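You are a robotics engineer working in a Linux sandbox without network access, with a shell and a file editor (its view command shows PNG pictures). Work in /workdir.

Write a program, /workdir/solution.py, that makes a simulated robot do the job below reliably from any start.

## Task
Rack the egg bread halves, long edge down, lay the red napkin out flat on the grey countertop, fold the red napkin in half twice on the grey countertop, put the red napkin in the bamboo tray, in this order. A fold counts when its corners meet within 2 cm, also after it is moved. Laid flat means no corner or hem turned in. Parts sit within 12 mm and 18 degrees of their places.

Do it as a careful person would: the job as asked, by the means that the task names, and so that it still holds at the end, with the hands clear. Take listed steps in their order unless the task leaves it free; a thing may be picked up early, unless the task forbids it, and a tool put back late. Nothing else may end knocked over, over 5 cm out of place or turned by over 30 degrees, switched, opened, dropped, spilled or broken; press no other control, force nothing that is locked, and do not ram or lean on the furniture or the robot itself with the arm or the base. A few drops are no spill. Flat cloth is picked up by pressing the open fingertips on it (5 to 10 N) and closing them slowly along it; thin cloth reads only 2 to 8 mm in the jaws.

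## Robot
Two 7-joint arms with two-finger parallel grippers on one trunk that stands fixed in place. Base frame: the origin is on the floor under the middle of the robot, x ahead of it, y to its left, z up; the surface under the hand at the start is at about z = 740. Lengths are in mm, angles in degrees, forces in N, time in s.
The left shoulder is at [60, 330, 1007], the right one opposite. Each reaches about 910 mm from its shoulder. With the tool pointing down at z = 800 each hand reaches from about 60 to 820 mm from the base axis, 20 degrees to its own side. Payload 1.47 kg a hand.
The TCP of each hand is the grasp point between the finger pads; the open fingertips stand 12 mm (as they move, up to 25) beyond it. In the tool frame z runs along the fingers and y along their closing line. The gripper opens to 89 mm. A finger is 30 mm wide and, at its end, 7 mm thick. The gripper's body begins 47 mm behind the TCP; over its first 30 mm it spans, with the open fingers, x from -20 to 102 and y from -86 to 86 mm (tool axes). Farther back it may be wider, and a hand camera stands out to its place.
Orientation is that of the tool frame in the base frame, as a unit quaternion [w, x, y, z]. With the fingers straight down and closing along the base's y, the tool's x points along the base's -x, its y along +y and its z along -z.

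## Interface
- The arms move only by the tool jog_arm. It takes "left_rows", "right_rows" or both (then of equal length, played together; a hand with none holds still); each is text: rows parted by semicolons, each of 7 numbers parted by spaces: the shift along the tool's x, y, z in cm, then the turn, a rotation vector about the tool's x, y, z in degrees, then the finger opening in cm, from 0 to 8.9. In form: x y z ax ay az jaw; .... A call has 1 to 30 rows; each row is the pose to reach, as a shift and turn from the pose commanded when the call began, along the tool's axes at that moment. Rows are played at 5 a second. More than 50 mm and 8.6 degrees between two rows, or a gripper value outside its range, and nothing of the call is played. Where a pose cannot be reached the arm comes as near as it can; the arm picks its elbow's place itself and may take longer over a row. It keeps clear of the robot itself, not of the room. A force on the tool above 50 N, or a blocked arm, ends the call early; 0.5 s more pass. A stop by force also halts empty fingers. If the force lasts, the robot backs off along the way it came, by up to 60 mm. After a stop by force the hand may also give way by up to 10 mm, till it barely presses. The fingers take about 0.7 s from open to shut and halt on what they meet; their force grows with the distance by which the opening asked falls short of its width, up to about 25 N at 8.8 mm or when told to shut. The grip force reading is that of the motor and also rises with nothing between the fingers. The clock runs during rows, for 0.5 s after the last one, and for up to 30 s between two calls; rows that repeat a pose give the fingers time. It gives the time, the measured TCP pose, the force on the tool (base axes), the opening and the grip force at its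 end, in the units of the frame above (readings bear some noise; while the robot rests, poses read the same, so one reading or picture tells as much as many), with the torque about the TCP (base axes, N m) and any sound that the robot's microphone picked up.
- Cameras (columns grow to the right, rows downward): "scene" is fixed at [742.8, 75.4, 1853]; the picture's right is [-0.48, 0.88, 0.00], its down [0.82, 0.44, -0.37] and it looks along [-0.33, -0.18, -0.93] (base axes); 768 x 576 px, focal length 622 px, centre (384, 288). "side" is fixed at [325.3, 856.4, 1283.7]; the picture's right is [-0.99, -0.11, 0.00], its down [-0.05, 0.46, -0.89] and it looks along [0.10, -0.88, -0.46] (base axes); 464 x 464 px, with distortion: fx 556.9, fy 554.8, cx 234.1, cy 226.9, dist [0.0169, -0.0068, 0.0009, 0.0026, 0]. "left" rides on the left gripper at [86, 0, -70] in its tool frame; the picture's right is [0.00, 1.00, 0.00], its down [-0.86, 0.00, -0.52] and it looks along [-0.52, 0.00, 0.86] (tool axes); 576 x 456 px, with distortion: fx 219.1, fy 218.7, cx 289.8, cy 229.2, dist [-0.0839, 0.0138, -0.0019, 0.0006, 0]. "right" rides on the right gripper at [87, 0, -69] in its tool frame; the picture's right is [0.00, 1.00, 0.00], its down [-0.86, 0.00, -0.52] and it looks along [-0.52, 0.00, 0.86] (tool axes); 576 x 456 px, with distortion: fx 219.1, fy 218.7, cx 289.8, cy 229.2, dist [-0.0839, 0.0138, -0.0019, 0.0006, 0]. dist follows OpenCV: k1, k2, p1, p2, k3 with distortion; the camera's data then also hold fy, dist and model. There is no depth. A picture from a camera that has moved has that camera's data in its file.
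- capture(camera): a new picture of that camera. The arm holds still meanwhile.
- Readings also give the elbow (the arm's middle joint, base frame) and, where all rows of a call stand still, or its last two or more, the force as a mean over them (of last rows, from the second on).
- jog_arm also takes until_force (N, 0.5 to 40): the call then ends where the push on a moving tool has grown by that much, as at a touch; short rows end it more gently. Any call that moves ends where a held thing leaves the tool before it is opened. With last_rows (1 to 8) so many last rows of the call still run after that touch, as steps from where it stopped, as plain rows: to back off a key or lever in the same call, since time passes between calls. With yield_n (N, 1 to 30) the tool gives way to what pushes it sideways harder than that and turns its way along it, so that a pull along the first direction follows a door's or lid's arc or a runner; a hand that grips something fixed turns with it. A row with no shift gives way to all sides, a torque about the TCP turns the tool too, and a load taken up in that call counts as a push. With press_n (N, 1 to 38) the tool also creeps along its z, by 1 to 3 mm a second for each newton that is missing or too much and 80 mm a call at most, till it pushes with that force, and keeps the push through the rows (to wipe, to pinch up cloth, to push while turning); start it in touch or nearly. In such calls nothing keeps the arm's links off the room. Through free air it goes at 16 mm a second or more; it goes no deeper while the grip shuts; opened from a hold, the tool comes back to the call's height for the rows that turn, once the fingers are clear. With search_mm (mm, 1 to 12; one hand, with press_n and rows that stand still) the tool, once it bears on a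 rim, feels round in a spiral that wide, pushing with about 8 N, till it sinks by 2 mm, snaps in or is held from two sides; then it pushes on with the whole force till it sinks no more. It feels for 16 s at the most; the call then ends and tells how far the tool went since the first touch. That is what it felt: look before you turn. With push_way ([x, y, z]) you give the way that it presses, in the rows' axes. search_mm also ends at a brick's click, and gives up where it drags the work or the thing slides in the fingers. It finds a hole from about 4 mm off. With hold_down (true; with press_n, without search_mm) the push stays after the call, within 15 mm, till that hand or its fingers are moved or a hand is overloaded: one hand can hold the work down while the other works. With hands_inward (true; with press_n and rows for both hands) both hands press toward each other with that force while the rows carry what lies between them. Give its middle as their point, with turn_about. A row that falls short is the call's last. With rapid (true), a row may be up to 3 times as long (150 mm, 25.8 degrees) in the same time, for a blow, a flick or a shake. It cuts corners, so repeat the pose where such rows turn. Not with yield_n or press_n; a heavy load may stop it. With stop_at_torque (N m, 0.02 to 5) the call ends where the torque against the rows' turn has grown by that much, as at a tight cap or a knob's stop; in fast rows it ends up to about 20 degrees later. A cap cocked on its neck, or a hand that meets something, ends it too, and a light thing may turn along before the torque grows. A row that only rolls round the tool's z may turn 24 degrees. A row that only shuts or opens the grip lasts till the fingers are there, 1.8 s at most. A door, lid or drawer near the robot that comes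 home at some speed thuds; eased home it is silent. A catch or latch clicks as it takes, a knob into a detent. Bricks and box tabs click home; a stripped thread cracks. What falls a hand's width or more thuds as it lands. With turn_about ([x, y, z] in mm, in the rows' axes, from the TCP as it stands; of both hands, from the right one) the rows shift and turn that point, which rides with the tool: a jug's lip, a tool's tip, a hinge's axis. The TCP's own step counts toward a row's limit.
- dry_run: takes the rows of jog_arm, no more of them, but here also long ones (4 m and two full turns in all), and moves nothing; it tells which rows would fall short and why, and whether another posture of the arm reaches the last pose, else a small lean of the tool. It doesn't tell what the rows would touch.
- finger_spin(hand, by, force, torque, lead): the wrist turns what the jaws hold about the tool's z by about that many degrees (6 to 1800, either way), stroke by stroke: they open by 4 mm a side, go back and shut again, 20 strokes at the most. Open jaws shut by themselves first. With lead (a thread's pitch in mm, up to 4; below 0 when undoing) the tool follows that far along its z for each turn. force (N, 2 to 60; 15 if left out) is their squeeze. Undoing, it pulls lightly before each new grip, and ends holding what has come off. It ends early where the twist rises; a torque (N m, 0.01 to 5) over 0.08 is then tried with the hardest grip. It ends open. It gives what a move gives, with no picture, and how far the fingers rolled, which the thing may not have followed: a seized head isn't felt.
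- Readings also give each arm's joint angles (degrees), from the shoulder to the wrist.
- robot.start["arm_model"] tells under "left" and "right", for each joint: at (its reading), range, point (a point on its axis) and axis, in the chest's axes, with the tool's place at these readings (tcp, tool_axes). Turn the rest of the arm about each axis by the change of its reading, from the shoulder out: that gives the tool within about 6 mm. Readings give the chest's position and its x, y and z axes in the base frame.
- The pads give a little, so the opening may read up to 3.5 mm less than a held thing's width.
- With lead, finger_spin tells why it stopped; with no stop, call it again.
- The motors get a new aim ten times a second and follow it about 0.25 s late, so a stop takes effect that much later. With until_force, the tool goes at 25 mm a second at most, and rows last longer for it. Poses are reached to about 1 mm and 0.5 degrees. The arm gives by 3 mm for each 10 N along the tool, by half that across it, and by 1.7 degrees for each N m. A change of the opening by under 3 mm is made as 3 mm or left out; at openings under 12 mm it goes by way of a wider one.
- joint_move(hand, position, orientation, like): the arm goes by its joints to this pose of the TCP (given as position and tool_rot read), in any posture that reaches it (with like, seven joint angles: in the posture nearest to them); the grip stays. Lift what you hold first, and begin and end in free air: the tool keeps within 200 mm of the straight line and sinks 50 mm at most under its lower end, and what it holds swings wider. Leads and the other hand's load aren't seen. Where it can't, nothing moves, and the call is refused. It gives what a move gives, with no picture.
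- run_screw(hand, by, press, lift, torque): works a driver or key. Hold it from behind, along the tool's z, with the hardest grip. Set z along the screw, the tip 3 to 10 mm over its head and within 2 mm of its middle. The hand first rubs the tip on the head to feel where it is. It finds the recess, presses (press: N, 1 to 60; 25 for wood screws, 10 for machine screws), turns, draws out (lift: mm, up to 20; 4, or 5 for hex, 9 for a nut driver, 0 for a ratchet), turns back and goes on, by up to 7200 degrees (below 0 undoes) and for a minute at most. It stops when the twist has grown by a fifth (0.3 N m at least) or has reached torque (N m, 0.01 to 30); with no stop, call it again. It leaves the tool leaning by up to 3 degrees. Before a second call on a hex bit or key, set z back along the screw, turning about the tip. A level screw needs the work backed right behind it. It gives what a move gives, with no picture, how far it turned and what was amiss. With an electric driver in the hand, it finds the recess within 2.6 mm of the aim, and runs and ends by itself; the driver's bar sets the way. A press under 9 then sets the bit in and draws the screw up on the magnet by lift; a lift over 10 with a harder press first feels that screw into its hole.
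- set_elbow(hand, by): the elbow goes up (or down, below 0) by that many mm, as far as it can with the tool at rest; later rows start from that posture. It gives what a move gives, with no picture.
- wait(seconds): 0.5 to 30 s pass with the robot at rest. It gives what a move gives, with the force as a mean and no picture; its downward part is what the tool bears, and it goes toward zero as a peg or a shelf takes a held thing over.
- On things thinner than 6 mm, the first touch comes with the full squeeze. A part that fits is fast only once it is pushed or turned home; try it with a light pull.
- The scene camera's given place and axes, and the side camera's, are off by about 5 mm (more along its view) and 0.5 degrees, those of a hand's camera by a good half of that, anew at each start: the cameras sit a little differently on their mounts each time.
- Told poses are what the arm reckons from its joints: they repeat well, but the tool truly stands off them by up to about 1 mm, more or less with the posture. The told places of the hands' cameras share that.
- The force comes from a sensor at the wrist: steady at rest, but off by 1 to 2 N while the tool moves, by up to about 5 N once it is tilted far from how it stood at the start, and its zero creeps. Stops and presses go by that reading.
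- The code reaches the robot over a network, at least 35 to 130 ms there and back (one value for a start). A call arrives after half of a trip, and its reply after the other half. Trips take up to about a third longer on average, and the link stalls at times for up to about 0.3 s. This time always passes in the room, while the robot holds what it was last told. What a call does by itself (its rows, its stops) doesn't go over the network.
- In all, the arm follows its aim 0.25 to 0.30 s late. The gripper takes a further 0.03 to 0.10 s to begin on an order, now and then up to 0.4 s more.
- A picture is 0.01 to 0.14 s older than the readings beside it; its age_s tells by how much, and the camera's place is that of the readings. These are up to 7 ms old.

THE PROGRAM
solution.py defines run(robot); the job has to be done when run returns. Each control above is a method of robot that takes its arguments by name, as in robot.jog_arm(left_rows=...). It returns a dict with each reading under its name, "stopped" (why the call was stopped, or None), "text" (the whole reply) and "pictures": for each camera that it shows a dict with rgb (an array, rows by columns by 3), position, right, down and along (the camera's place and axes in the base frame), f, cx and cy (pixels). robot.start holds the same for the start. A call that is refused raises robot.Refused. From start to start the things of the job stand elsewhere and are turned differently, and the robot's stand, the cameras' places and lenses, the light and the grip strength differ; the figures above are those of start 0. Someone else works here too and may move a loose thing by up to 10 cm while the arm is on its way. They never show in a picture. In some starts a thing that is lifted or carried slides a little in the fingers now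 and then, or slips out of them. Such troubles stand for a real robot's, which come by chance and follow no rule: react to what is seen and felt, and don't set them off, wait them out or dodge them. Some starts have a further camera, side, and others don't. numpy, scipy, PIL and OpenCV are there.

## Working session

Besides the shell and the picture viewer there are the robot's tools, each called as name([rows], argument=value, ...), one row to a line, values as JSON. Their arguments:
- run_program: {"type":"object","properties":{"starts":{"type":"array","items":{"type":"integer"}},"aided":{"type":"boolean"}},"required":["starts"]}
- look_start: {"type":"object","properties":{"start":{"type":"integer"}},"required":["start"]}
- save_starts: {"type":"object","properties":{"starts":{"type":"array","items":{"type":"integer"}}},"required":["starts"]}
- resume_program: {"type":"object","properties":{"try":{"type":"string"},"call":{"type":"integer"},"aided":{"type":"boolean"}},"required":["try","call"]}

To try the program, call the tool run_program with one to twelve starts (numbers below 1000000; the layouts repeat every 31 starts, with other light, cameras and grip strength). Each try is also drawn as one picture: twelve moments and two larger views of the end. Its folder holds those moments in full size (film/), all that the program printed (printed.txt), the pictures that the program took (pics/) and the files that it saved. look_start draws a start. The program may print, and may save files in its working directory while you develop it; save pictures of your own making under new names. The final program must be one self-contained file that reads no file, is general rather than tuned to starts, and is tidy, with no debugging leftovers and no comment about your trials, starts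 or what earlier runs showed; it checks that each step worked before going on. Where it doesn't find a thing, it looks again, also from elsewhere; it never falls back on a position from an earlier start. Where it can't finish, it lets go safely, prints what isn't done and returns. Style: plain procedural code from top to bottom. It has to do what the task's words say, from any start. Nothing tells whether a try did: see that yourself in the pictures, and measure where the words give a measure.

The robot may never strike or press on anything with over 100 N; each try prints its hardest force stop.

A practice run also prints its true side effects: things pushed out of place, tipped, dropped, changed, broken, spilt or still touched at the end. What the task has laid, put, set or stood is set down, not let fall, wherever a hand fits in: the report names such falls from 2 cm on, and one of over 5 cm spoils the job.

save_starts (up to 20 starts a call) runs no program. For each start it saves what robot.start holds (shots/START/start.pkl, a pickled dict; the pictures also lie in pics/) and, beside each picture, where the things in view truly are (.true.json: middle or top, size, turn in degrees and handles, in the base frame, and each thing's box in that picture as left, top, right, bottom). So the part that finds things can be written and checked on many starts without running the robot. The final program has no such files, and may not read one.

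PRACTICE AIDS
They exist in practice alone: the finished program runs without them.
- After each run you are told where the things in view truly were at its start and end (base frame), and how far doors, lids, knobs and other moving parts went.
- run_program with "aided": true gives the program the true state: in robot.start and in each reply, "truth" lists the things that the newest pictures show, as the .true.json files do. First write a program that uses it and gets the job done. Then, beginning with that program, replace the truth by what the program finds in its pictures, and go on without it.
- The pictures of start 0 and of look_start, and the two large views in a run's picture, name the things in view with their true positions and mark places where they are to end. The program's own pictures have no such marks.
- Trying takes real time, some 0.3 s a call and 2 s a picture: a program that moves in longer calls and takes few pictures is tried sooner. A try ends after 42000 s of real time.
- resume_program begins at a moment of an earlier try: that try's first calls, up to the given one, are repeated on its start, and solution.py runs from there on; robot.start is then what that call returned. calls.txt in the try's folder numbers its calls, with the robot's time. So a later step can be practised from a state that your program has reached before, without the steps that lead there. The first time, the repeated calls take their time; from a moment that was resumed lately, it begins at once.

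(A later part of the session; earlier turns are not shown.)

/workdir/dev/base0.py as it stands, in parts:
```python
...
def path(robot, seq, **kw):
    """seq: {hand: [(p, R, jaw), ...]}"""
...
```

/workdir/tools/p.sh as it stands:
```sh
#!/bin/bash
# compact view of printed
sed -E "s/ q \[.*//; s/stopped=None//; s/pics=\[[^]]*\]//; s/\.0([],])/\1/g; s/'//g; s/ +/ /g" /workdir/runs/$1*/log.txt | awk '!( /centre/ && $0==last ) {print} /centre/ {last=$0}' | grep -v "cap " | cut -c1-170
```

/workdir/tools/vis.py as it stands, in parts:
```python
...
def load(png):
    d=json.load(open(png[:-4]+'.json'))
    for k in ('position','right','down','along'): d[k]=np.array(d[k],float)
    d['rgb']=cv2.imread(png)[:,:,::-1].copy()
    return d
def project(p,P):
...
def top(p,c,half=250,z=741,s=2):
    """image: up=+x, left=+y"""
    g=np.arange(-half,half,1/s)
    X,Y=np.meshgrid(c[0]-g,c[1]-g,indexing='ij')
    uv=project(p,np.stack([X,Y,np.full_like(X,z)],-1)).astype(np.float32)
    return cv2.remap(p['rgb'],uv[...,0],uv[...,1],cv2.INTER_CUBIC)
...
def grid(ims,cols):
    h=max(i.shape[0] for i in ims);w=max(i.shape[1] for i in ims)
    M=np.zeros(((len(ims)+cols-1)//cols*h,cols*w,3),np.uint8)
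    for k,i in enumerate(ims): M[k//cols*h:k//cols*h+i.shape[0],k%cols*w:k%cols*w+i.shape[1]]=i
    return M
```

run_program(starts=[0,31,62,93,124,155,186,217,248,279,310,341], aided=true)

```text
start 0: the program ran to its end; ended at 86 s after 47 calls; force stops 0; side effects: none; picture: runs/017_start0/film.png
truly, at the start (base frame, mm): toast rack middle [685.0, -398.0, 761.0], turned -78.0 degrees; egg bread half middle [324.0, -199.0, 748.0], turned 51.0 degrees; egg bread half middle [438.0, -300.0, 748.0], turned 13.0 degrees; egg bread half middle [690.0, -153.0, 748.0], turned -110.0 degrees; egg bread half middle [582.0, -242.0, 748.0], turned -88.0 degrees; red napkin middle [486.0, -54.0, 755.0], its own corners [[443.0, -83.0, 741.0], [381.0, -41.0, 755.0], [501.0, 114.0, 741.0], [588.0, -142.0, 741.0]], 37% lying open; grey countertop top [548.0, 153.0, 740.0], turned 90.0 degrees; napkin tray top [336.0, -463.0, 745.0], turned -91.0 degrees; bamboo tray middle [336.0, -463.0, 755.0], turned -91.0 degrees
truly, at the end (base frame, mm): toast rack middle [685.0, -398.0, 761.0], turned -78.0 degrees; egg bread half middle [324.0, -199.0, 748.0], turned 51.0 degrees; egg bread half middle [438.0, -300.0, 748.0], turned 13.0 degrees; egg bread half middle [690.0, -153.0, 748.0], turned -110.0 degrees; egg bread half middle [582.0, -242.0, 748.0], turned -88.0 degrees; red napkin middle [385.0, 16.0, 748.0], its own corners [[361.0, 127.0, 741.0], [360.0, 135.0, 743.0], [358.0, 105.0, 742.0], [401.0, 114.0, 742.0]], 27% lying open; grey countertop top [548.0, 153.0, 740.0], turned 90.0 degrees; napkin tray top [336.0, -463.0, 745.0], turned -91.0 degrees
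FOLD2 0 [(8.4, 22.5, 8.0, 21.5)] [[384,233,771],[373,314,766],[382,261,787],[418,222,783]] spread 46 [[361,127,741],[360,135,743],[358,105,742],[401,114,742]]

start 31: the program ran to its end; ended at 82 s after 47 calls; force stops 0; side effects: none; picture: runs/017_start31/film.png
truly, at the start (base frame, mm): toast rack middle [685.0, -398.0, 761.0], turned -78.0 degrees; egg bread half middle [324.0, -199.0, 748.0], turned 51.0 degrees; egg bread half middle [438.0, -300.0, 748.0], turned 13.0 degrees; egg bread half middle [690.0, -153.0, 748.0], turned -110.0 degrees; egg bread half middle [582.0, -242.0, 748.0], turned -88.0 degrees; red napkin middle [486.0, -54.0, 755.0], its own corners [[443.0, -83.0, 741.0], [381.0, -41.0, 755.0], [501.0, 114.0, 741.0], [588.0, -142.0, 741.0]], 37% lying open; grey countertop top [548.0, 153.0, 740.0], turned 90.0 degrees; napkin tray top [336.0, -463.0, 745.0], turned -91.0 degrees; bamboo tray middle [336.0, -463.0, 755.0], turned -91.0 degrees
truly, at the end (base frame, mm): toast rack middle [685.0, -398.0, 761.0], turned -78.0 degrees; egg bread half middle [324.0, -199.0, 748.0], turned 51.0 degrees; egg bread half middle [438.0, -300.0, 748.0], turned 13.0 degrees; egg bread half middle [690.0, -153.0, 748.0], turned -110.0 degrees; egg bread half middle [582.0, -242.0, 748.0], turned -88.0 degrees; red napkin middle [414.0, 7.0, 745.0], its own corners [[436.0, 116.0, 742.0], [451.0, 116.0, 742.0], [449.0, 114.0, 748.0], [441.0, 104.0, 741.0]], 26% lying open; grey countertop top [548.0, 153.0, 740.0], turned 90.0 degrees; napkin tray top [336.0, -463.0, 745.0], turned -91.0 degrees
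FOLD2 1 [(3.6, 6.7, 3.6, 6.4)] [[426,268,777],[442,271,778],[438,278,785],[431,256,782]] spread 16 [[436,116,742],[451,116,742],[449,114,748],[441,104,741]]

start 62: the program ran to its end; ended at 80 s after 47 calls; force stops 0; side effects: none; picture: runs/017_start62/film.png
truly, at the start (base frame, mm): toast rack middle [685.0, -398.0, 761.0], turned -78.0 degrees; egg bread half middle [324.0, -199.0, 748.0], turned 51.0 degrees; egg bread half middle [438.0, -300.0, 748.0], turned 13.0 degrees; egg bread half middle [690.0, -153.0, 748.0], turned -110.0 degrees; egg bread half middle [582.0, -242.0, 748.0], turned -88.0 degrees; red napkin middle [486.0, -54.0, 755.0], its own corners [[443.0, -83.0, 741.0], [381.0, -41.0, 755.0], [501.0, 114.0, 741.0], [588.0, -142.0, 741.0]], 37% lying open; grey countertop top [548.0, 153.0, 740.0], turned 90.0 degrees; napkin tray top [336.0, -463.0, 745.0], turned -91.0 degrees; bamboo tray middle [336.0, -463.0, 755.0], turned -91.0 degrees
truly, at the end (base frame, mm): toast rack middle [685.0, -398.0, 761.0], turned -78.0 degrees; egg bread half middle [324.0, -199.0, 748.0], turned 51.0 degrees; egg bread half middle [438.0, -300.0, 748.0], turned 13.0 degrees; egg bread half middle [690.0, -153.0, 748.0], turned -110.0 degrees; egg bread half middle [582.0, -242.0, 748.0], turned -88.0 degrees; red napkin middle [415.0, 3.0, 755.0], its own corners [[435.0, 77.0, 748.0], [366.0, 127.0, 741.0], [377.0, 92.0, 746.0], [475.0, 59.0, 748.0]], 23% lying open; grey countertop top [548.0, 153.0, 740.0], turned 90.0 degrees; napkin tray top [336.0, -463.0, 745.0], turned -91.0 degrees
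FOLD2 2 [(1.9, 28.2, 1.9, 27.7)] [[435,185,780],[390,244,764],[418,256,807],[456,223,804]] spread 129 [[435,77,748],[366,127,741],[377,92,746],[475,59,748]]

start 93: the program ran to its end; ended at 87 s after 53 calls; force stops 0; side effects: none; picture: runs/017_start93/film.png
truly, at the start (base frame, mm): toast rack middle [686.0, -397.0, 761.0], turned -78.0 degrees; egg bread half middle [324.0, -199.0, 748.0], turned 51.0 degrees; egg bread half middle [438.0, -300.0, 748.0], turned 13.0 degrees; egg bread half middle [690.0, -152.0, 748.0], turned -110.0 degrees; egg bread half middle [582.0, -242.0, 748.0], turned -88.0 degrees; red napkin middle [486.0, -53.0, 755.0], its own corners [[443.0, -82.0, 741.0], [381.0, -41.0, 755.0], [501.0, 114.0, 741.0], [589.0, -141.0, 741.0]], 37% lying open; grey countertop top [548.0, 153.0, 740.0], turned 90.0 degrees; napkin tray top [336.0, -463.0, 745.0], turned -91.0 degrees; bamboo tray middle [336.0, -463.0, 755.0], turned -91.0 degrees
truly, at the end (base frame, mm): toast rack middle [686.0, -397.0, 761.0], turned -78.0 degrees; egg bread half middle [324.0, -199.0, 748.0], turned 51.0 degrees; egg bread half middle [438.0, -300.0, 748.0], turned 13.0 degrees; egg bread half middle [690.0, -152.0, 748.0], turned -110.0 degrees; egg bread half middle [582.0, -242.0, 748.0], turned -88.0 degrees; red napkin middle [417.0, -22.0, 745.0], its own corners [[491.0, 54.0, 741.0], [488.0, 74.0, 741.0], [483.0, 77.0, 741.0], [485.0, 30.0, 741.0]], 27% lying open; grey countertop top [548.0, 153.0, 740.0], turned 90.0 degrees; napkin tray top [336.0, -463.0, 745.0], turned -91.0 degrees
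FOLD2 3 [(14.4, 26.4, 14.4, 26.3)] [[484,177,775],[480,180,757],[474,185,757],[482,166,791]] spread 47 [[491,54,741],[488,74,741],[483,77,741],[485,30,741]]

start 124: the program ran to its end; ended at 89 s after 53 calls; force stops 0; side effects: none; picture: runs/017_start124/film.png
truly, at the start (base frame, mm): toast rack middle [685.0, -398.0, 761.0], turned -78.0 degrees; egg bread half middle [324.0, -199.0, 748.0], turned 51.0 degrees; egg bread half middle [438.0, -300.0, 748.0], turned 13.0 degrees; egg bread half middle [690.0, -153.0, 748.0], turned -110.0 degrees; egg bread half middle [582.0, -242.0, 748.0], turned -88.0 degrees; red napkin middle [486.0, -54.0, 755.0], its own corners [[443.0, -83.0, 741.0], [381.0, -41.0, 755.0], [501.0, 114.0, 741.0], [588.0, -142.0, 741.0]], 37% lying open; grey countertop top [548.0, 153.0, 740.0], turned 90.0 degrees; napkin tray top [336.0, -463.0, 745.0], turned -91.0 degrees; bamboo tray middle [336.0, -463.0, 755.0], turned -91.0 degrees
truly, at the end (base frame, mm): toast rack middle [685.0, -398.0, 761.0], turned -78.0 degrees; egg bread half middle [324.0, -199.0, 748.0], turned 51.0 degrees; egg bread half middle [438.0, -300.0, 748.0], turned 13.0 degrees; egg bread half middle [690.0, -153.0, 748.0], turned -110.0 degrees; egg bread half middle [582.0, -242.0, 748.0], turned -88.0 degrees; red napkin middle [421.0, -37.0, 745.0], its own corners [[501.0, 31.0, 742.0], [482.0, 58.0, 741.0], [514.0, 34.0, 741.0], [498.0, 37.0, 742.0]], 28% lying open; grey countertop top [548.0, 153.0, 740.0], turned 90.0 degrees; napkin tray top [336.0, -463.0, 745.0], turned -91.0 degrees
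FOLD2 4 [(4.1, 3.5, 4.1, 3.2)] [[497,186,800],[477,187,776],[502,194,798],[493,181,792]] spread 40 [[501,31,742],[482,58,741],[514,34,741],[498,37,742]]

start 155: the program ran to its end; ended at 85 s after 53 calls; force stops 0; side effects: none; picture: runs/017_start155/film.png
truly, at the start (base frame, mm): toast rack middle [686.0, -397.0, 761.0], turned -78.0 degrees; egg bread half middle [324.0, -199.0, 748.0], turned 51.0 degrees; egg bread half middle [438.0, -300.0, 748.0], turned 13.0 degrees; egg bread half middle [690.0, -152.0, 748.0], turned -110.0 degrees; egg bread half middle [582.0, -242.0, 748.0], turned -88.0 degrees; red napkin middle [486.0, -53.0, 755.0], its own corners [[443.0, -82.0, 741.0], [381.0, -41.0, 755.0], [501.0, 114.0, 741.0], [589.0, -141.0, 741.0]], 37% lying open; grey countertop top [548.0, 153.0, 740.0], turned 90.0 degrees; napkin tray top [336.0, -463.0, 745.0], turned -91.0 degrees; bamboo tray middle [336.0, -463.0, 755.0], turned -91.0 degrees
truly, at the end (base frame, mm): toast rack middle [686.0, -397.0, 761.0], turned -78.0 degrees; egg bread half middle [324.0, -199.0, 748.0], turned 51.0 degrees; egg bread half middle [438.0, -300.0, 748.0], turned 13.0 degrees; egg bread half middle [690.0, -152.0, 748.0], turned -110.0 degrees; egg bread half middle [582.0, -242.0, 748.0], turned -88.0 degrees; red napkin middle [427.0, -18.0, 744.0], its own corners [[504.0, 66.0, 741.0], [508.0, 68.0, 741.0], [516.0, 44.0, 743.0], [520.0, 26.0, 742.0]], 27% lying open; grey countertop top [548.0, 153.0, 740.0], turned 90.0 degrees; napkin tray top [336.0, -463.0, 745.0], turned -91.0 degrees
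FOLD2 5 [(2.4, 27.9, 2.4, 27.6)] [[504,182,767],[507,202,769],[509,219,793],[502,172,787]] spread 44 [[504,66,741],[508,68,741],[516,44,743],[520,26,742]]

start 186: the program ran to its end; ended at 83 s after 46 calls; force stops 0; side effects: none; picture: runs/017_start186/film.png
truly, at the start (base frame, mm): toast rack middle [686.0, -397.0, 761.0], turned -78.0 degrees; egg bread half middle [324.0, -199.0, 748.0], turned 51.0 degrees; egg bread half middle [438.0, -300.0, 748.0], turned 13.0 degrees; egg bread half middle [690.0, -152.0, 748.0], turned -110.0 degrees; egg bread half middle [582.0, -242.0, 748.0], turned -88.0 degrees; red napkin middle [486.0, -53.0, 755.0], its own corners [[443.0, -82.0, 741.0], [381.0, -41.0, 755.0], [501.0, 114.0, 741.0], [589.0, -141.0, 741.0]], 37% lying open; grey countertop top [548.0, 153.0, 740.0], turned 90.0 degrees; napkin tray top [336.0, -463.0, 745.0], turned -91.0 degrees; bamboo tray middle [336.0, -463.0, 755.0], turned -91.0 degrees
truly, at the end (base frame, mm): toast rack middle [686.0, -397.0, 761.0], turned -78.0 degrees; egg bread half middle [324.0, -199.0, 748.0], turned 51.0 degrees; egg bread half middle [438.0, -300.0, 748.0], turned 13.0 degrees; egg bread half middle [690.0, -152.0, 748.0], turned -110.0 degrees; egg bread half middle [582.0, -242.0, 748.0], turned -88.0 degrees; red napkin middle [483.0, 97.0, 741.0], its own corners [[559.0, -72.0, 741.0], [560.0, 260.0, 741.0], [561.0, 265.0, 741.0], [559.0, -68.0, 744.0]], 51% lying open; grey countertop top [548.0, 153.0, 740.0], turned 90.0 degrees; napkin tray top [336.0, -463.0, 745.0], turned -91.0 degrees
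FOLD2 6 0.0 [[559,-72,741],[560,260,741],[561,265,741],[559,-68,744]] spread 337 [[559,-72,741],[560,260,741],[561,265,741],[559,-68,744]]

start 217: the program ran to its end; ended at 79 s after 46 calls; force stops 0; side effects: none; picture: runs/017_start217/film.png
truly, at the start (base frame, mm): toast rack middle [685.0, -398.0, 761.0], turned -78.0 degrees; egg bread half middle [324.0, -199.0, 748.0], turned 51.0 degrees; egg bread half middle [438.0, -300.0, 748.0], turned 13.0 degrees; egg bread half middle [690.0, -153.0, 748.0], turned -110.0 degrees; egg bread half middle [582.0, -242.0, 748.0], turned -88.0 degrees; red napkin middle [486.0, -54.0, 755.0], its own corners [[443.0, -83.0, 741.0], [381.0, -41.0, 755.0], [501.0, 114.0, 741.0], [588.0, -142.0, 741.0]], 37% lying open; grey countertop top [548.0, 153.0, 740.0], turned 90.0 degrees; napkin tray top [336.0, -463.0, 745.0], turned -91.0 degrees; bamboo tray middle [336.0, -463.0, 755.0], turned -91.0 degrees
truly, at the end (base frame, mm): toast rack middle [685.0, -398.0, 761.0], turned -78.0 degrees; egg bread half middle [324.0, -199.0, 748.0], turned 51.0 degrees; egg bread half middle [438.0, -300.0, 748.0], turned 13.0 degrees; egg bread half middle [690.0, -153.0, 748.0], turned -110.0 degrees; egg bread half middle [582.0, -242.0, 748.0], turned -88.0 degrees; red napkin middle [470.0, 181.0, 745.0], its own corners [[437.0, 140.0, 745.0], [560.0, 246.0, 741.0], [562.0, 249.0, 747.0], [456.0, 139.0, 744.0]], 23% lying open; grey countertop top [548.0, 153.0, 740.0], turned 90.0 degrees; napkin tray top [336.0, -463.0, 745.0], turned -91.0 degrees
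FOLD2 7 [(6.5, 4.7, 6.1, 3.4)] [[411,73,780],[559,246,741],[560,249,747],[414,55,789]] spread 166 [[437,140,745],[560,246,741],[562,249,747],[456,139,744]]

start 248: the program ran to its end; ended at 117 s after 53 calls; force stops 1, the hardest at 51 N; side effects: none; picture: runs/017_start248/film.png
truly, at the start (base frame, mm): toast rack middle [685.0, -398.0, 761.0], turned -78.0 degrees; egg bread half middle [324.0, -199.0, 748.0], turned 51.0 degrees; egg bread half middle [438.0, -300.0, 748.0], turned 13.0 degrees; egg bread half middle [690.0, -153.0, 748.0], turned -110.0 degrees; egg bread half middle [582.0, -242.0, 748.0], turned -88.0 degrees; red napkin middle [486.0, -54.0, 755.0], its own corners [[443.0, -83.0, 741.0], [381.0, -41.0, 755.0], [501.0, 114.0, 741.0], [588.0, -142.0, 741.0]], 37% lying open; grey countertop top [548.0, 153.0, 740.0], turned 90.0 degrees; napkin tray top [336.0, -463.0, 745.0], turned -91.0 degrees; bamboo tray middle [336.0, -463.0, 755.0], turned -91.0 degrees
truly, at the end (base frame, mm): toast rack middle [685.0, -398.0, 761.0], turned -78.0 degrees; egg bread half middle [324.0, -199.0, 748.0], turned 51.0 degrees; egg bread half middle [438.0, -300.0, 748.0], turned 13.0 degrees; egg bread half middle [690.0, -153.0, 748.0], turned -110.0 degrees; egg bread half middle [582.0, -242.0, 748.0], turned -88.0 degrees; red napkin middle [387.0, 7.0, 756.0], its own corners [[407.0, 115.0, 741.0], [375.0, -14.0, 750.0], [353.0, -15.0, 741.0], [361.0, 112.0, 741.0]], 20% lying open; grey countertop top [548.0, 153.0, 740.0], turned 90.0 degrees; napkin tray top [336.0, -463.0, 745.0], turned -91.0 degrees
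fold1 12 [[484,81,752],[423,249,753],[432,210,745],[479,94,742]]
FOLD2 8 [(0.0, 18.9, 0.0, 18.9), (2.0, 22.9, 2.0, 23.1)] exposed 3 spread 141 [[407,115,741],[375,-14,750],[353,-15,741],[361,112,741]]

start 279: the program ran to its end; ended at 118 s after 54 calls; force stops 0; side effects: none; picture: runs/017_start279/film.png
truly, at the start (base frame, mm): toast rack middle [686.0, -397.0, 761.0], turned -78.0 degrees; egg bread half middle [324.0, -199.0, 748.0], turned 51.0 degrees; egg bread half middle [438.0, -300.0, 748.0], turned 13.0 degrees; egg bread half middle [690.0, -152.0, 748.0], turned -110.0 degrees; egg bread half middle [582.0, -242.0, 748.0], turned -88.0 degrees; red napkin middle [486.0, -53.0, 755.0], its own corners [[443.0, -82.0, 741.0], [381.0, -41.0, 755.0], [501.0, 114.0, 741.0], [589.0, -141.0, 741.0]], 37% lying open; grey countertop top [548.0, 153.0, 740.0], turned 90.0 degrees; napkin tray top [336.0, -463.0, 745.0], turned -91.0 degrees; bamboo tray middle [336.0, -463.0, 755.0], turned -91.0 degrees
truly, at the end (base frame, mm): toast rack middle [686.0, -397.0, 761.0], turned -78.0 degrees; egg bread half middle [324.0, -199.0, 748.0], turned 51.0 degrees; egg bread half middle [438.0, -300.0, 748.0], turned 13.0 degrees; egg bread half middle [690.0, -152.0, 748.0], turned -110.0 degrees; egg bread half middle [582.0, -242.0, 748.0], turned -88.0 degrees; red napkin middle [486.0, -6.0, 752.0], its own corners [[579.0, -25.0, 753.0], [531.0, -52.0, 741.0], [525.0, -37.0, 741.0], [567.0, 40.0, 741.0]], 24% lying open; grey countertop top [548.0, 153.0, 740.0], turned 90.0 degrees; napkin tray top [336.0, -463.0, 745.0], turned -91.0 degrees
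fold1 25 [[571,37,741],[387,315,741],[419,281,743],[589,109,741]]
FOLD2 9 [(0.0, 22.6, 0.0, 22.5), (1.6, 28.4, 1.6, 27.4)] exposed -31 spread 99 [[579,-25,753],[531,-52,741],[525,-37,741],[567,40,741]]

start 310: the program ran to its end; ended at 111 s after 53 calls; force stops 2, the hardest at 59 N; side effects: none; picture: runs/017_start310/film.png
truly, at the start (base frame, mm): toast rack middle [685.0, -398.0, 761.0], turned -78.0 degrees; egg bread half middle [324.0, -199.0, 748.0], turned 51.0 degrees; egg bread half middle [438.0, -300.0, 748.0], turned 13.0 degrees; egg bread half middle [690.0, -153.0, 748.0], turned -110.0 degrees; egg bread half middle [582.0, -242.0, 748.0], turned -88.0 degrees; red napkin middle [486.0, -54.0, 755.0], its own corners [[443.0, -83.0, 741.0], [381.0, -41.0, 755.0], [501.0, 114.0, 741.0], [588.0, -142.0, 741.0]], 37% lying open; grey countertop top [548.0, 153.0, 740.0], turned 90.0 degrees; napkin tray top [336.0, -463.0, 745.0], turned -91.0 degrees; bamboo tray middle [336.0, -463.0, 755.0], turned -91.0 degrees
truly, at the end (base frame, mm): toast rack middle [685.0, -398.0, 761.0], turned -78.0 degrees; egg bread half middle [324.0, -199.0, 748.0], turned 51.0 degrees; egg bread half middle [438.0, -300.0, 748.0], turned 13.0 degrees; egg bread half middle [690.0, -153.0, 748.0], turned -110.0 degrees; egg bread half middle [582.0, -242.0, 748.0], turned -88.0 degrees; red napkin middle [371.0, -20.0, 761.0], its own corners [[362.0, 3.0, 740.0], [438.0, -33.0, 741.0], [473.0, -33.0, 741.0], [316.0, -25.0, 743.0]], 17% lying open; grey countertop top [548.0, 153.0, 740.0], turned 90.0 degrees; napkin tray top [336.0, -463.0, 745.0], turned -91.0 degrees
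fold1 12 [[510,12,741],[422,260,765],[429,236,748],[511,19,742]]
FOLD2 10 [(1.6, 28.1, 1.6, 27.1), (3.2, 3.9, 2.9, 2.9)] exposed -1 spread 157 [[362,3,740],[438,-33,741],[473,-33,741],[316,-25,743]]

start 341: the program ran to its end; ended at 119 s after 61 calls; force stops 2, the hardest at 62 N; side effects: none; picture: runs/017_start341/film.png
truly, at the start (base frame, mm): toast rack middle [685.0, -398.0, 761.0], turned -78.0 degrees; egg bread half middle [324.0, -199.0, 748.0], turned 51.0 degrees; egg bread half middle [438.0, -300.0, 748.0], turned 13.0 degrees; egg bread half middle [690.0, -153.0, 748.0], turned -110.0 degrees; egg bread half middle [582.0, -242.0, 748.0], turned -88.0 degrees; red napkin middle [486.0, -54.0, 755.0], its own corners [[443.0, -83.0, 741.0], [381.0, -41.0, 755.0], [501.0, 114.0, 741.0], [588.0, -142.0, 741.0]], 37% lying open; grey countertop top [548.0, 153.0, 740.0], turned 90.0 degrees; napkin tray top [336.0, -463.0, 745.0], turned -91.0 degrees; bamboo tray middle [336.0, -463.0, 755.0], turned -91.0 degrees
truly, at the end (base frame, mm): toast rack middle [685.0, -398.0, 761.0], turned -78.0 degrees; egg bread half middle [324.0, -199.0, 748.0], turned 51.0 degrees; egg bread half middle [438.0, -300.0, 748.0], turned 13.0 degrees; egg bread half middle [690.0, -153.0, 748.0], turned -110.0 degrees; egg bread half middle [582.0, -242.0, 748.0], turned -88.0 degrees; red napkin middle [568.0, 92.0, 749.0], its own corners [[590.0, 160.0, 741.0], [542.0, 180.0, 741.0], [520.0, 180.0, 741.0], [568.0, 164.0, 745.0]], 26% lying open; grey countertop top [548.0, 153.0, 740.0], turned 90.0 degrees; napkin tray top [336.0, -463.0, 745.0], turned -91.0 degrees
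fold1 0 [[522,48,741],[361,230,751],[373,187,747],[520,93,741]]
FOLD2 11 [(3.2, 27.0, 3.2, 27.2)] exposed -4 spread 73 [[590,160,741],[542,180,741],[520,180,741],[568,164,745]]
```

```bash
cd /workdir; cat > tools/crop.py <<'E'
import sys; sys.path.insert(0,'/workdir/tools')
from vis import *
def crop(f,P,half,size=300):
    p=load(f); u=project(p,np.array(P,float)); d=(np.array(P)-p['position'])@p['along']; r=half*p['f']/d
    M=np.array([[size/2/r,0,size/2-u[0]*size/2/r],[0,size/2/r,size/2-u[1]*size/2/r]])
    return cv2.warpAffine(p['rgb'][:,:,::-1],M,(size,size),flags=cv2.INTER_CUBIC)
def pics(run,cam): return [f for f in sorted(glob.glob(f'/workdir/runs/{run}/pics/*{cam}.png')) if '/000_' not in f]
def fing(f,size=300): return cv2.resize(cv2.imread(f)[80:380,140:440],(size,size))
def save(ims,cols): cv2.imwrite('/workdir/view/a.png',grid(ims,cols))
E
python3 - <<'E'
import sys; sys.path.insert(0,'/workdir/tools')
from crop import *
ims=[]
for s,c in ((0,(385,16)),(31,(414,7)),(62,(415,3))):
    r=pics(f'017_start{s}','right'); sd=pics(f'017_start{s}','side')
    ims+=[fing(r[2]),crop(sd[2],(400,240,890),170),crop(sd[3],(400,0,760),150),top(load(r[-1]),c,150,743,1)[:,:,::-1]]
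s=217; r=pics(f'017_start{s}','right'); sd=pics(f'017_start{s}','side')
ims+=[fing(r[2]),crop(sd[2],(450,100,800),200),crop(sd[3],(450,160,780),170),top(load(r[-1]),(470,181),150,743,1)[:,:,::-1]]
save(ims,4)
E
tools/p.sh 017_start279 | sed -n 22,34p | cut -c1-230; grep STOP runs/017*/log.txt | cut -c1-330
```

```text
25 530s t=57.3 lay2 jog |l [364,179,838] y-27 l-10,-11 F[17.4,-10.5,-0.4] j2.0/28.1 q7=34 |r [575,34,831] y-34 l-7,-12 F[-16.5,9.5,0.9] j1.6/28.1 q7=48
REFUSED jog_arm row 1 steps farther than a row can; nothing moved
27 558s t=59.0 lay2 jog |l [354,186,770] y-27 l-9,-12 F[0.2,-0.5,1.1] j18.0/0.2 q7=35 |r [590,21,777] y-35 l-8,-12 F[0.4,-0.2,0.2] j18.0/0.0 q7=45
28 598s t=64.7 lay2 jog |l [286,87,820] y145 l-14,-21 F[0.7,-0.9,0.6] j18.0/0.1 q7=-132 |r [518,-76,820] y-35 l-14,-20 F[0.3,-0.6,0.3] j18.0/0.1 q7=19
29 620s t=71.3 main jog |l [541,227,869] y4 l-3,-4 F[0.4,-0.2,0.4] j36.0/0.1 q7=13 |r [439,-14,869] y-108 l-3,-4 F[0.1,-0.1,0] j36.0/0.1 q7=141
30 626s t=73.3 main jog |l [601,260,880] y55 l0,0 F[0.3,-0.1,0.5] j38.8/0.0 q7=48 |r [420,0,880] y-125 l-0,-0 F[0.1,-0.2,0] j38.8/0.1 q7=162
## fold1 25 [[571,37,741],[387,315,741],[419,281,743],[589,109,741]]
33 647s t=80.3 pinch jog |l [543,223,816] y43 l-0,0 F[0.5,0.2,0.1] j38.8/0.1 q7=40 |r [387,64,817] y114 l0,-0 F[-0.1,-0.2,0] j38.8/0.0 q7=-64
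34 660s t=83.5 pinch jog |l [518,206,789] y38 l-0,-0 F[0.3,0.3,0.4] j38.8/0.1 q7=37 |r [374,93,789] y-142 l-0,-0 F[0.1,0,-0.2] j38.8/0.0 q7=-156
35 668s t=84.3 pinch jog |l [518,206,768] y38 l-0,-0 F[0.2,0.1,0.2] j38.8/0.1 q7=35 |r [374,93,768] y-142 l-0,0 F[0.5,-0.2,0.1] j38.8/0.1 q7=-154
36 682s t=85.6 pinch jog press_n=7 |l [520,205,765] y38 l-0,0 F[-0.3,-1.2,7.8] j39.6/0.9 q7=34 |r [374,94,765] y-142 l-0,-0 F[-0.4,-1.2,6.3] j39.2/0.6 q7=-154
37 713s t=88.0 pinch jog press_n=7 |l [520,205,765] y37 l0,0 F[-0.5,-0.7,8] j0.0/22.6 q7=34 |r [374,95,766] y-143 l-0,-0 F[-0.6,-0.4,7.7] j1.6/28.4 q7=-153
38 731s t=89.7 pinch jog |l [518,206,766] y37 l0,0 F[0.8,0,2.5] j0.0/22.5 q7=34 |r [374,93,766] y-143 l-0,-0 F[0.2,0.1,2.5] j1.6/27.4 q7=-153
runs/017_start0/log.txt:9 203s t=24.5 stretch jog until_force=2.5 |l [399,260,1100] y-0 l-0,0 F[0.1,-1.8,0.2] j1.6/25.1 q7=21 STOP stopped in row 16 (left hand): the force on the tool changed by as much as was asked; the 
runs/017_start124/log.txt:9 189s t=23.9 stretch jog until_force=2.5 |l [400,258,1100] y0 l-0,-0 F[0.0,-2.0,-0.3] j1.7/28.0 q7=22 STOP stopped in row 15 (left hand): the force on the tool changed by as much as was asked; the 
runs/017_start155/log.txt:9 182s t=23.8 stretch jog until_force=2.5 |l [401,256,1100] y-0 l-0,-0 F[0.3,-1.9,0.5] j1.9/24.8 q7=21 STOP stopped in row 14 (left hand): the force on the tool changed by as much as was asked; the 
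runs/017_start186/log.txt:9 186s t=23.6 stretch jog until_force=2.5 |l [402,258,1100] y-0 l-0,-0 F[0.0,-1.7,-0.1] j1.9/18.7 q7=21 STOP stopped in row 16 (left hand): the force on the tool changed by as much as was asked; the 
runs/017_start217/log.txt:9 186s t=23.7 stretch jog until_force=2.5 |l [400,261,1099] y-0 l0,0 F[-0.3,-2.2,-0.2] j1.5/27.0 q7=21 STOP stopped in row 17 (left hand): the force on the tool changed by as much as was asked; the 
runs/017_start248/log.txt:9 198s t=25.8 stretch jog until_force=2.5 |l [400,259,1100] y0 l-0,0 F[0.0,-2.1,0.3] j1.7/23.2 q7=18 STOP stopped in row 16 (left hand): the force on the tool changed by as much as was asked; the 
runs/017_start248/log.txt:26 630s t=65.1 lay2 jog  |l [328,154,792] y-148 l-11,-19 F[0.0,-0.2,0.3] j2.0/23.3 q7=-74 |r [572,-22,800] y-36 l-14,-17 F[-0.2,-0.2,-0.2] j0.0/18.9 q7=34 STOP stopped in row 17 (right hand): the held thing left the tool; the commanded pose is now th
runs/017_start248/log.txt:46 972s t=105.7 lay2 jog  |l [583,142,919] y70 l4,-3 F[1.4,0.3,0.7] j0.0/18.6 q7=76 |r [453,85,911] y16 l-4,0 F[-2.7,0.8,-0.6] j2.0/23.0 q7=32 STOP stopped in row 8 (right hand): the force on the tool passed its limit at 51 N (the reading
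runs/017_start279/log.txt:9 187s t=23.3 stretch jog until_force=2.5 |l [399,258,1099] y0 l-0,-0 F[0.1,-1.7,0.3] j1.6/27.6 q7=22 STOP stopped in row 15 (left hand): the force on the tool changed by as much as was asked; the 
runs/017_start31/log.txt:9 182s t=23.9 stretch jog until_force=2.5 |l [402,259,1101] y-0 l0,0 F[0.0,-2.1,-0.1] j1.5/21.4 q7=21 STOP stopped in row 15 (left hand): the force on the tool changed by as much as was asked; the 
runs/017_start310/log.txt:9 189s t=24.3 stretch jog until_force=2.5 |l [401,258,1099] y0 l0,0 F[-0.2,-1.9,-0.1] j2.0/3.3 q7=21 STOP stopped in row 15 (left hand): the force on the tool changed by as much as was asked; the 
runs/017_start310/log.txt:26 615s t=62.5 lay2 jog  |l [326,132,785] y166 l-15,-18 F[-1.3,0.4,0.4] j2.0/28.3 q7=-113 |r [546,-19,779] y-34 l-12,-20 F[1.3,-2.9,0.2] j0.0/22.6 q7=23 STOP stopped in row 24 (right hand): the force on the tool passed its limit at 50 N (the readin
runs/017_start310/log.txt:46 948s t=99.7 lay2 jog  |l [583,140,916] y64 l5,-2 F[1.0,0.5,0.7] j0.0/22.5 q7=70 |r [467,61,917] y34 l-5,1 F[-2.0,1.3,1.4] j2.0/28.2 q7=14 STOP stopped in row 5 (left hand): the force on the tool passed its limit at 59 N (the readings
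runs/017_start341/log.txt:9 175s t=23.7 stretch jog until_force=2.5 |l [401,257,1099] y0 l-0,0 F[0.1,-1.9,-0.1] j1.5/27.1 q7=21 STOP stopped in row 15 (left hand): the force on the tool changed by as much as was asked; the 
runs/017_start341/log.txt:26 606s t=61.9 lay2 jog  |l [317,145,783] y177 l-13,-20 F[0.0,0.1,0.6] j2.1/26.8 q7=-104 |r [565,-30,787] y-36 l-14,-18 F[0.3,-0.1,-0.4] j0.0/21.7 q7=27 STOP stopped in row 21 (right hand): the held thing left the tool; the commanded pose is now th
runs/017_start341/log.txt:54 1036s t=112.1 lay2 jog  |l [565,128,922] y73 l3,1 F[0.5,0.7,-0.7] j3.2/27.0 q7=78 |r [477,26,918] y54 l-6,-1 F[-0.2,-0.7,-0.9] j0.0/21.8 q7=-10 STOP stopped in row 7 (left hand): the force on the tool passed its limit at 62 N (the readings
runs/017_start341/log.txt:57 1078s t=116.2 lay2 jog  |l [513,120,805] y84 l-5,-3 F[1.6,0.2,0.2] j17.7/0.1 q7=89 |r [406,37,788] y8 l-17,0 F[0.3,-0.3,0.0] j17.7/0.1 q7=59 STOP stopped in row 9 (right hand): the force on the tool passed its limit at 50 N (the reading
runs/017_start62/log.txt:9 174s t=22.9 stretch jog until_force=2.5 |l [401,257,1099] y-0 l-0,-0 F[0.5,-1.8,-0.5] j1.7/28.3 q7=21 STOP stopped in row 14 (left hand): the force on the tool changed by as much as was asked; the 
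runs/017_start93/log.txt:9 168s t=23.1 stretch jog until_force=2.5 |l [400,256,1099] y0 l0,0 F[-0.3,-1.8,0.0] j1.9/28.0 q7=21 STOP stopped in row 14 (left hand): the force on the tool changed by as much as was asked; the 
```

View /workdir/view/a.png

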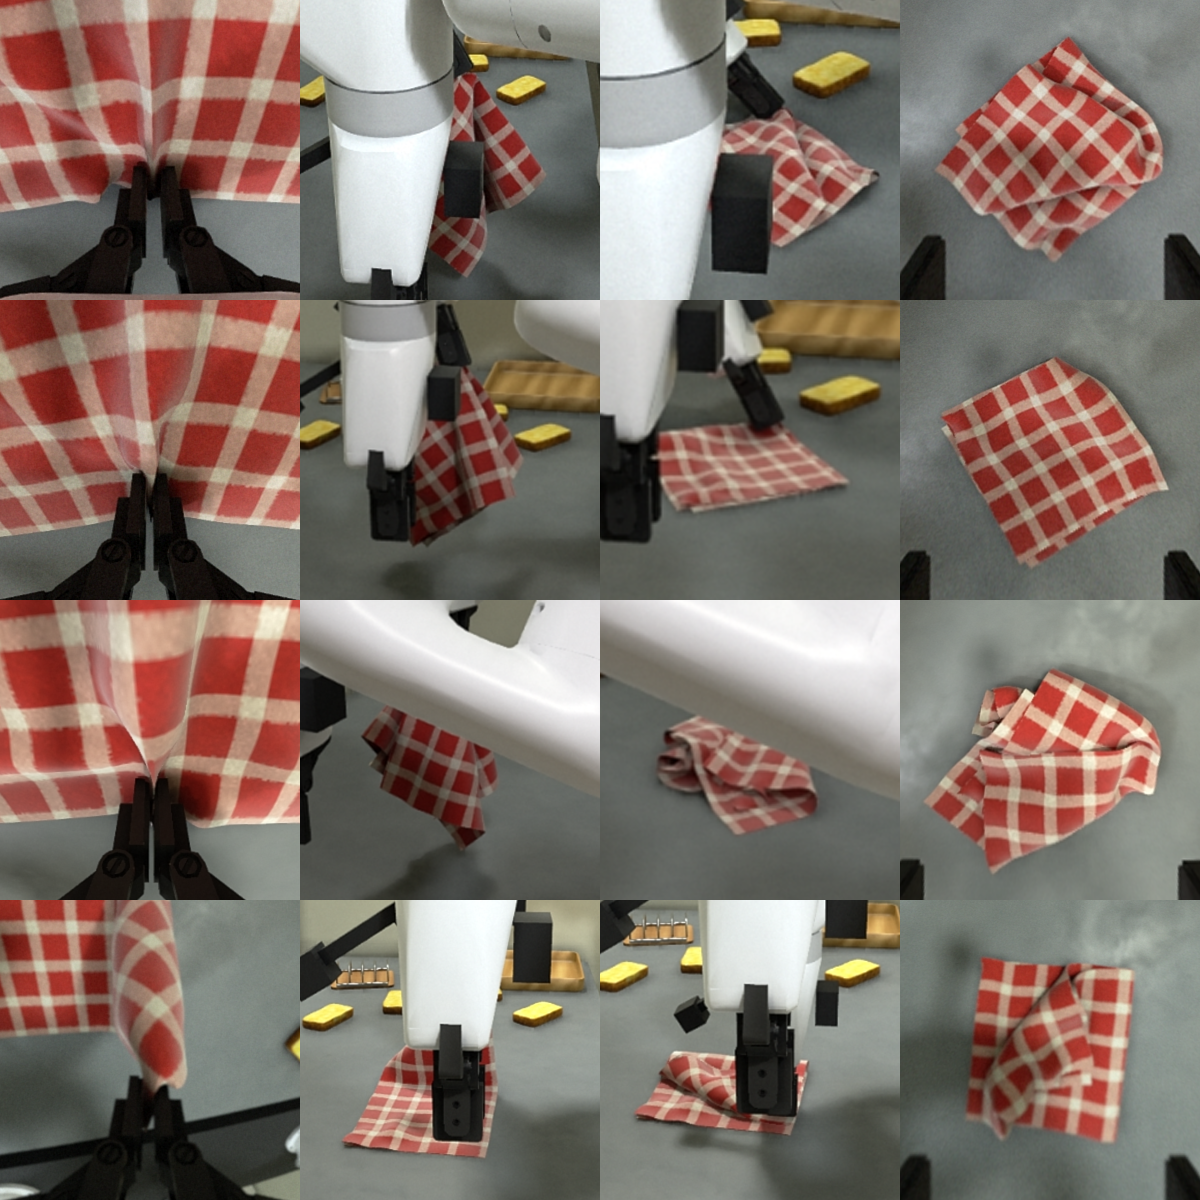

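```bash
cd /workdir; ls; ls src dev tools runs | head -120; cat src/a_motion.py
```

```text
__pycache__
dev
pics
runs
shots
solution.py
src
start0
tools
view
dev:
base0.py
e1.py
e10.py
e2.py
e3.py
e4.py
e5.py
e6.py
e7.py
e8.py
e9.py
lib1.py

runs:
003_start25
004_start0
005_start0
006_start0
007_start0
008_start0
009_start0
010_start0
011_start0
012_start0
013_start0
013_start1
013_start2
013_start3
013_start4
013_start5
014_start0
014_start124
014_start155
014_start186
014_start217
014_start248
014_start279
014_start31
014_start310
014_start341
014_start62
014_start93
015_start0
015_start124
015_start155
015_start186
015_start217
015_start248
015_start279
015_start31
015_start310
015_start341
015_start62
015_start93
016_start0
016_start124
016_start155
016_start186
016_start217
016_start248
016_start279
016_start31
016_start310
016_start341
016_start62
016_start93
017_start0
017_start124
017_start155
017_start186
017_start217
017_start248
017_start279
017_start31
017_start310
017_start341
017_start62
017_start93

src:
a_motion.py
dev_log.py

tools:
crop.py
m.sh
mont.py
p.sh
vis.py
z.py
import math

import cv2
import numpy as np
from scipy import ndimage
from scipy.optimize import least_squares
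from scipy.spatial.transform import Rotation

HANDS = ('left', 'right')
TABLE = 740.0
KEEP = float('nan')

now = {}
jaws = {}


class Trouble(Exception):
    """A step could not be done."""


# ---------------------------------------------------------------- geometry

def wrap(angle, period=360.0):
    return (angle + period / 2) % period - period / 2


def unit(angle):
    return np.array([math.cos(math.radians(angle)), math.sin(math.radians(angle))])


def heading(vector):
    return math.degrees(math.atan2(vector[1], vector[0]))


def length(vector):
    return float(np.linalg.norm(vector))


def frame(yaw, lean=(0, 0)):
    """Tool axes: fingers down, camera toward yaw, then the wrist leant along lean (degrees)."""
    c, s = unit(yaw)
    upright = np.array([[c, s, 0], [s, -c, 0], [0, 0, -1]])
    return Rotation.from_rotvec([-lean[1], lean[0], 0], degrees=True).as_matrix() @ upright


def yaw_and_lean(axes):
    back = -axes[:, 2]
    tilt = math.degrees(math.atan2(length(back[:2]), back[2]))
    lean = back[:2] * tilt / max(length(back[:2]), 1e-9)
    upright = Rotation.from_rotvec([lean[1], -lean[0], 0], degrees=True).as_matrix() @ axes
    return heading(upright[:, 0]), lean


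def tip_length(opening):
    """How far the fingertips stand beyond the TCP."""
    return math.sqrt(55 ** 2 - (opening / 2 - 8.5) ** 2) - 29.7


def shoulder(hand):
    return np.array(now['chest position']) + now['arm_model'][hand]['point'][0]


def slack(hand, point, lean=(0, 0)):
    """Reach that the arm has to spare at this pose (mm)."""
    along = frame(0, lean)[:, 2]
    wrist = np.asarray(point, float) - 247 * along - shoulder(hand)
    axial = wrist @ along
    return 649 - math.hypot(axial, length(wrist - axial * along) - 76)


def outward(hand, point):
    return heading(np.asarray(point)[:2] - shoulder(hand)[:2])


def easy_yaw(hand, point, yaw):
    """Of the two yaws with the same closing line, the one farther from the wrist's stop."""
    base = outward(hand, point)
    return base + wrap(yaw - base, 180)


def reach_lean(hand, point, spare=25):
    """The least lean toward the shoulder that brings the point within reach."""
    toward = -unit(outward(hand, point))
    for tilt in range(0, 60, 2):
        if slack(hand, point, toward * tilt) >= spare:
            break
    return toward * tilt


# ---------------------------------------------------------------- motion

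def note(reply):
    now.update({key: value for key, value in reply.items() if key != 'pictures' and value is not None})
    now['stopped'] = reply.get('stopped')
    return reply


def position(hand):
    return np.array(now[hand + '_position'], float)


def axes_of(hand):
    w, x, y, z = now[hand + '_tool_rot']
    return Rotation.from_quat([x, y, z, w]).as_matrix()


def opening(hand):
    return now[hand + '_opening']


def force(hand):
    return np.array(now[hand + '_force'], float)


def at(xy=(KEEP, KEEP), z=KEEP, yaw=KEEP, lean=(KEEP, KEEP), jaw=KEEP):
    """A waypoint; what is left out stays as it was."""
    return np.array([xy[0], xy[1], z, yaw, lean[0], lean[1], jaw], float)


def here(hand):
    yaw, lean = yaw_and_lean(axes_of(hand))
    point = position(hand)
    return at(point, point[2], yaw, lean, jaws[hand])


def play(robot, rows, **options):
    """Plays rows (mm and degrees, in tool axes) for one hand or both."""
    text = {hand + '_rows': '; '.join(' '.join(f'{v:.3f}' for v in np.multiply(row, [.1, .1, .1, 1, 1, 1, .1]))
                                     for row in rows[hand]) for hand in rows}
    note(robot.jog_arm(**text, **options))
    for hand in rows:
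        jaws[hand] = rows[hand][-1][6]
    return not now['stopped']


def waypoints(hand, targets):
    """Fills in a hand's waypoints, with yaws that keep the wrist off its stop."""
    path = [here(hand)]
    for target in targets:
        path.append(np.where(np.isnan(target), path[-1], target))
    for point in path:
        base = outward(hand, point[:2] + 4 * point[4:6])
        point[3] = base + wrap(point[3] - base)
    return path


def move(robot, targets, step=45, turn=8, hold=0, **options):
    """Moves the hands together through their waypoints; False where the robot stopped on the way."""
    paths = {hand: waypoints(hand, np.atleast_2d(points)) for hand, points in targets.items()}
    poses = {hand: [] for hand in paths}
    for leg in range(len(next(iter(paths.values()))) - 1):
        spans = {hand: path[leg + 1] - path[leg] for hand, path in paths.items()}
        count = max(max(math.ceil(length(span[:3]) / step), math.ceil((abs(span[3]) + length(span[4:6])) / turn), 1)
                    for span in spans.values())
        for hand, path in paths.items():
            poses[hand] += [path[leg] + spans[hand] * k / count for k in range(1, count + 1)]
    for hand in poses:
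        poses[hand] += [poses[hand][-1]] * hold
    for first in range(0, len(next(iter(poses.values()))), 30):
        rows = {}
        for hand in poses:
            start, axes = position(hand), axes_of(hand)
            rows[hand] = [[*(axes.T @ (pose[:3] - start)),
                           *Rotation.from_matrix(axes.T @ frame(pose[3], pose[4:6])).as_rotvec(degrees=True), pose[6]]
                          for pose in poses[hand][first:first + 30]]
        try:
            if not play(robot, rows, **options):
                return False
        except robot.Refused:
            return False
    return all(length(position(hand) - paths[hand][-1][:3]) < 12 for hand in paths)


def dwell(robot, hands, rows=2, jaw=None, **options):
    """Rows in place, at a new opening if one is given."""
    return play(robot, {hand: [[0, 0, 0, 0, 0, 0, jaws[hand] if jaw is None else jaw]] * rows for hand in hands}, **options)


def repose(robot, hand, point, yaw, lean=(0, 0)):
    """Brings the arm to a pose by its joints, with the elbow up and the wrist in mid range."""
    x, y, z, w = Rotation.from_matrix(frame(yaw, lean)).as_quat()
    swing = outward(hand, point) * (-1 if hand == 'left' else 1)
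    note(robot.joint_move(hand=hand, position=[float(v) for v in point], orientation=[w, x, y, z],
                          like=[swing, 0, 0, 90, 0, 90, 0]))
```

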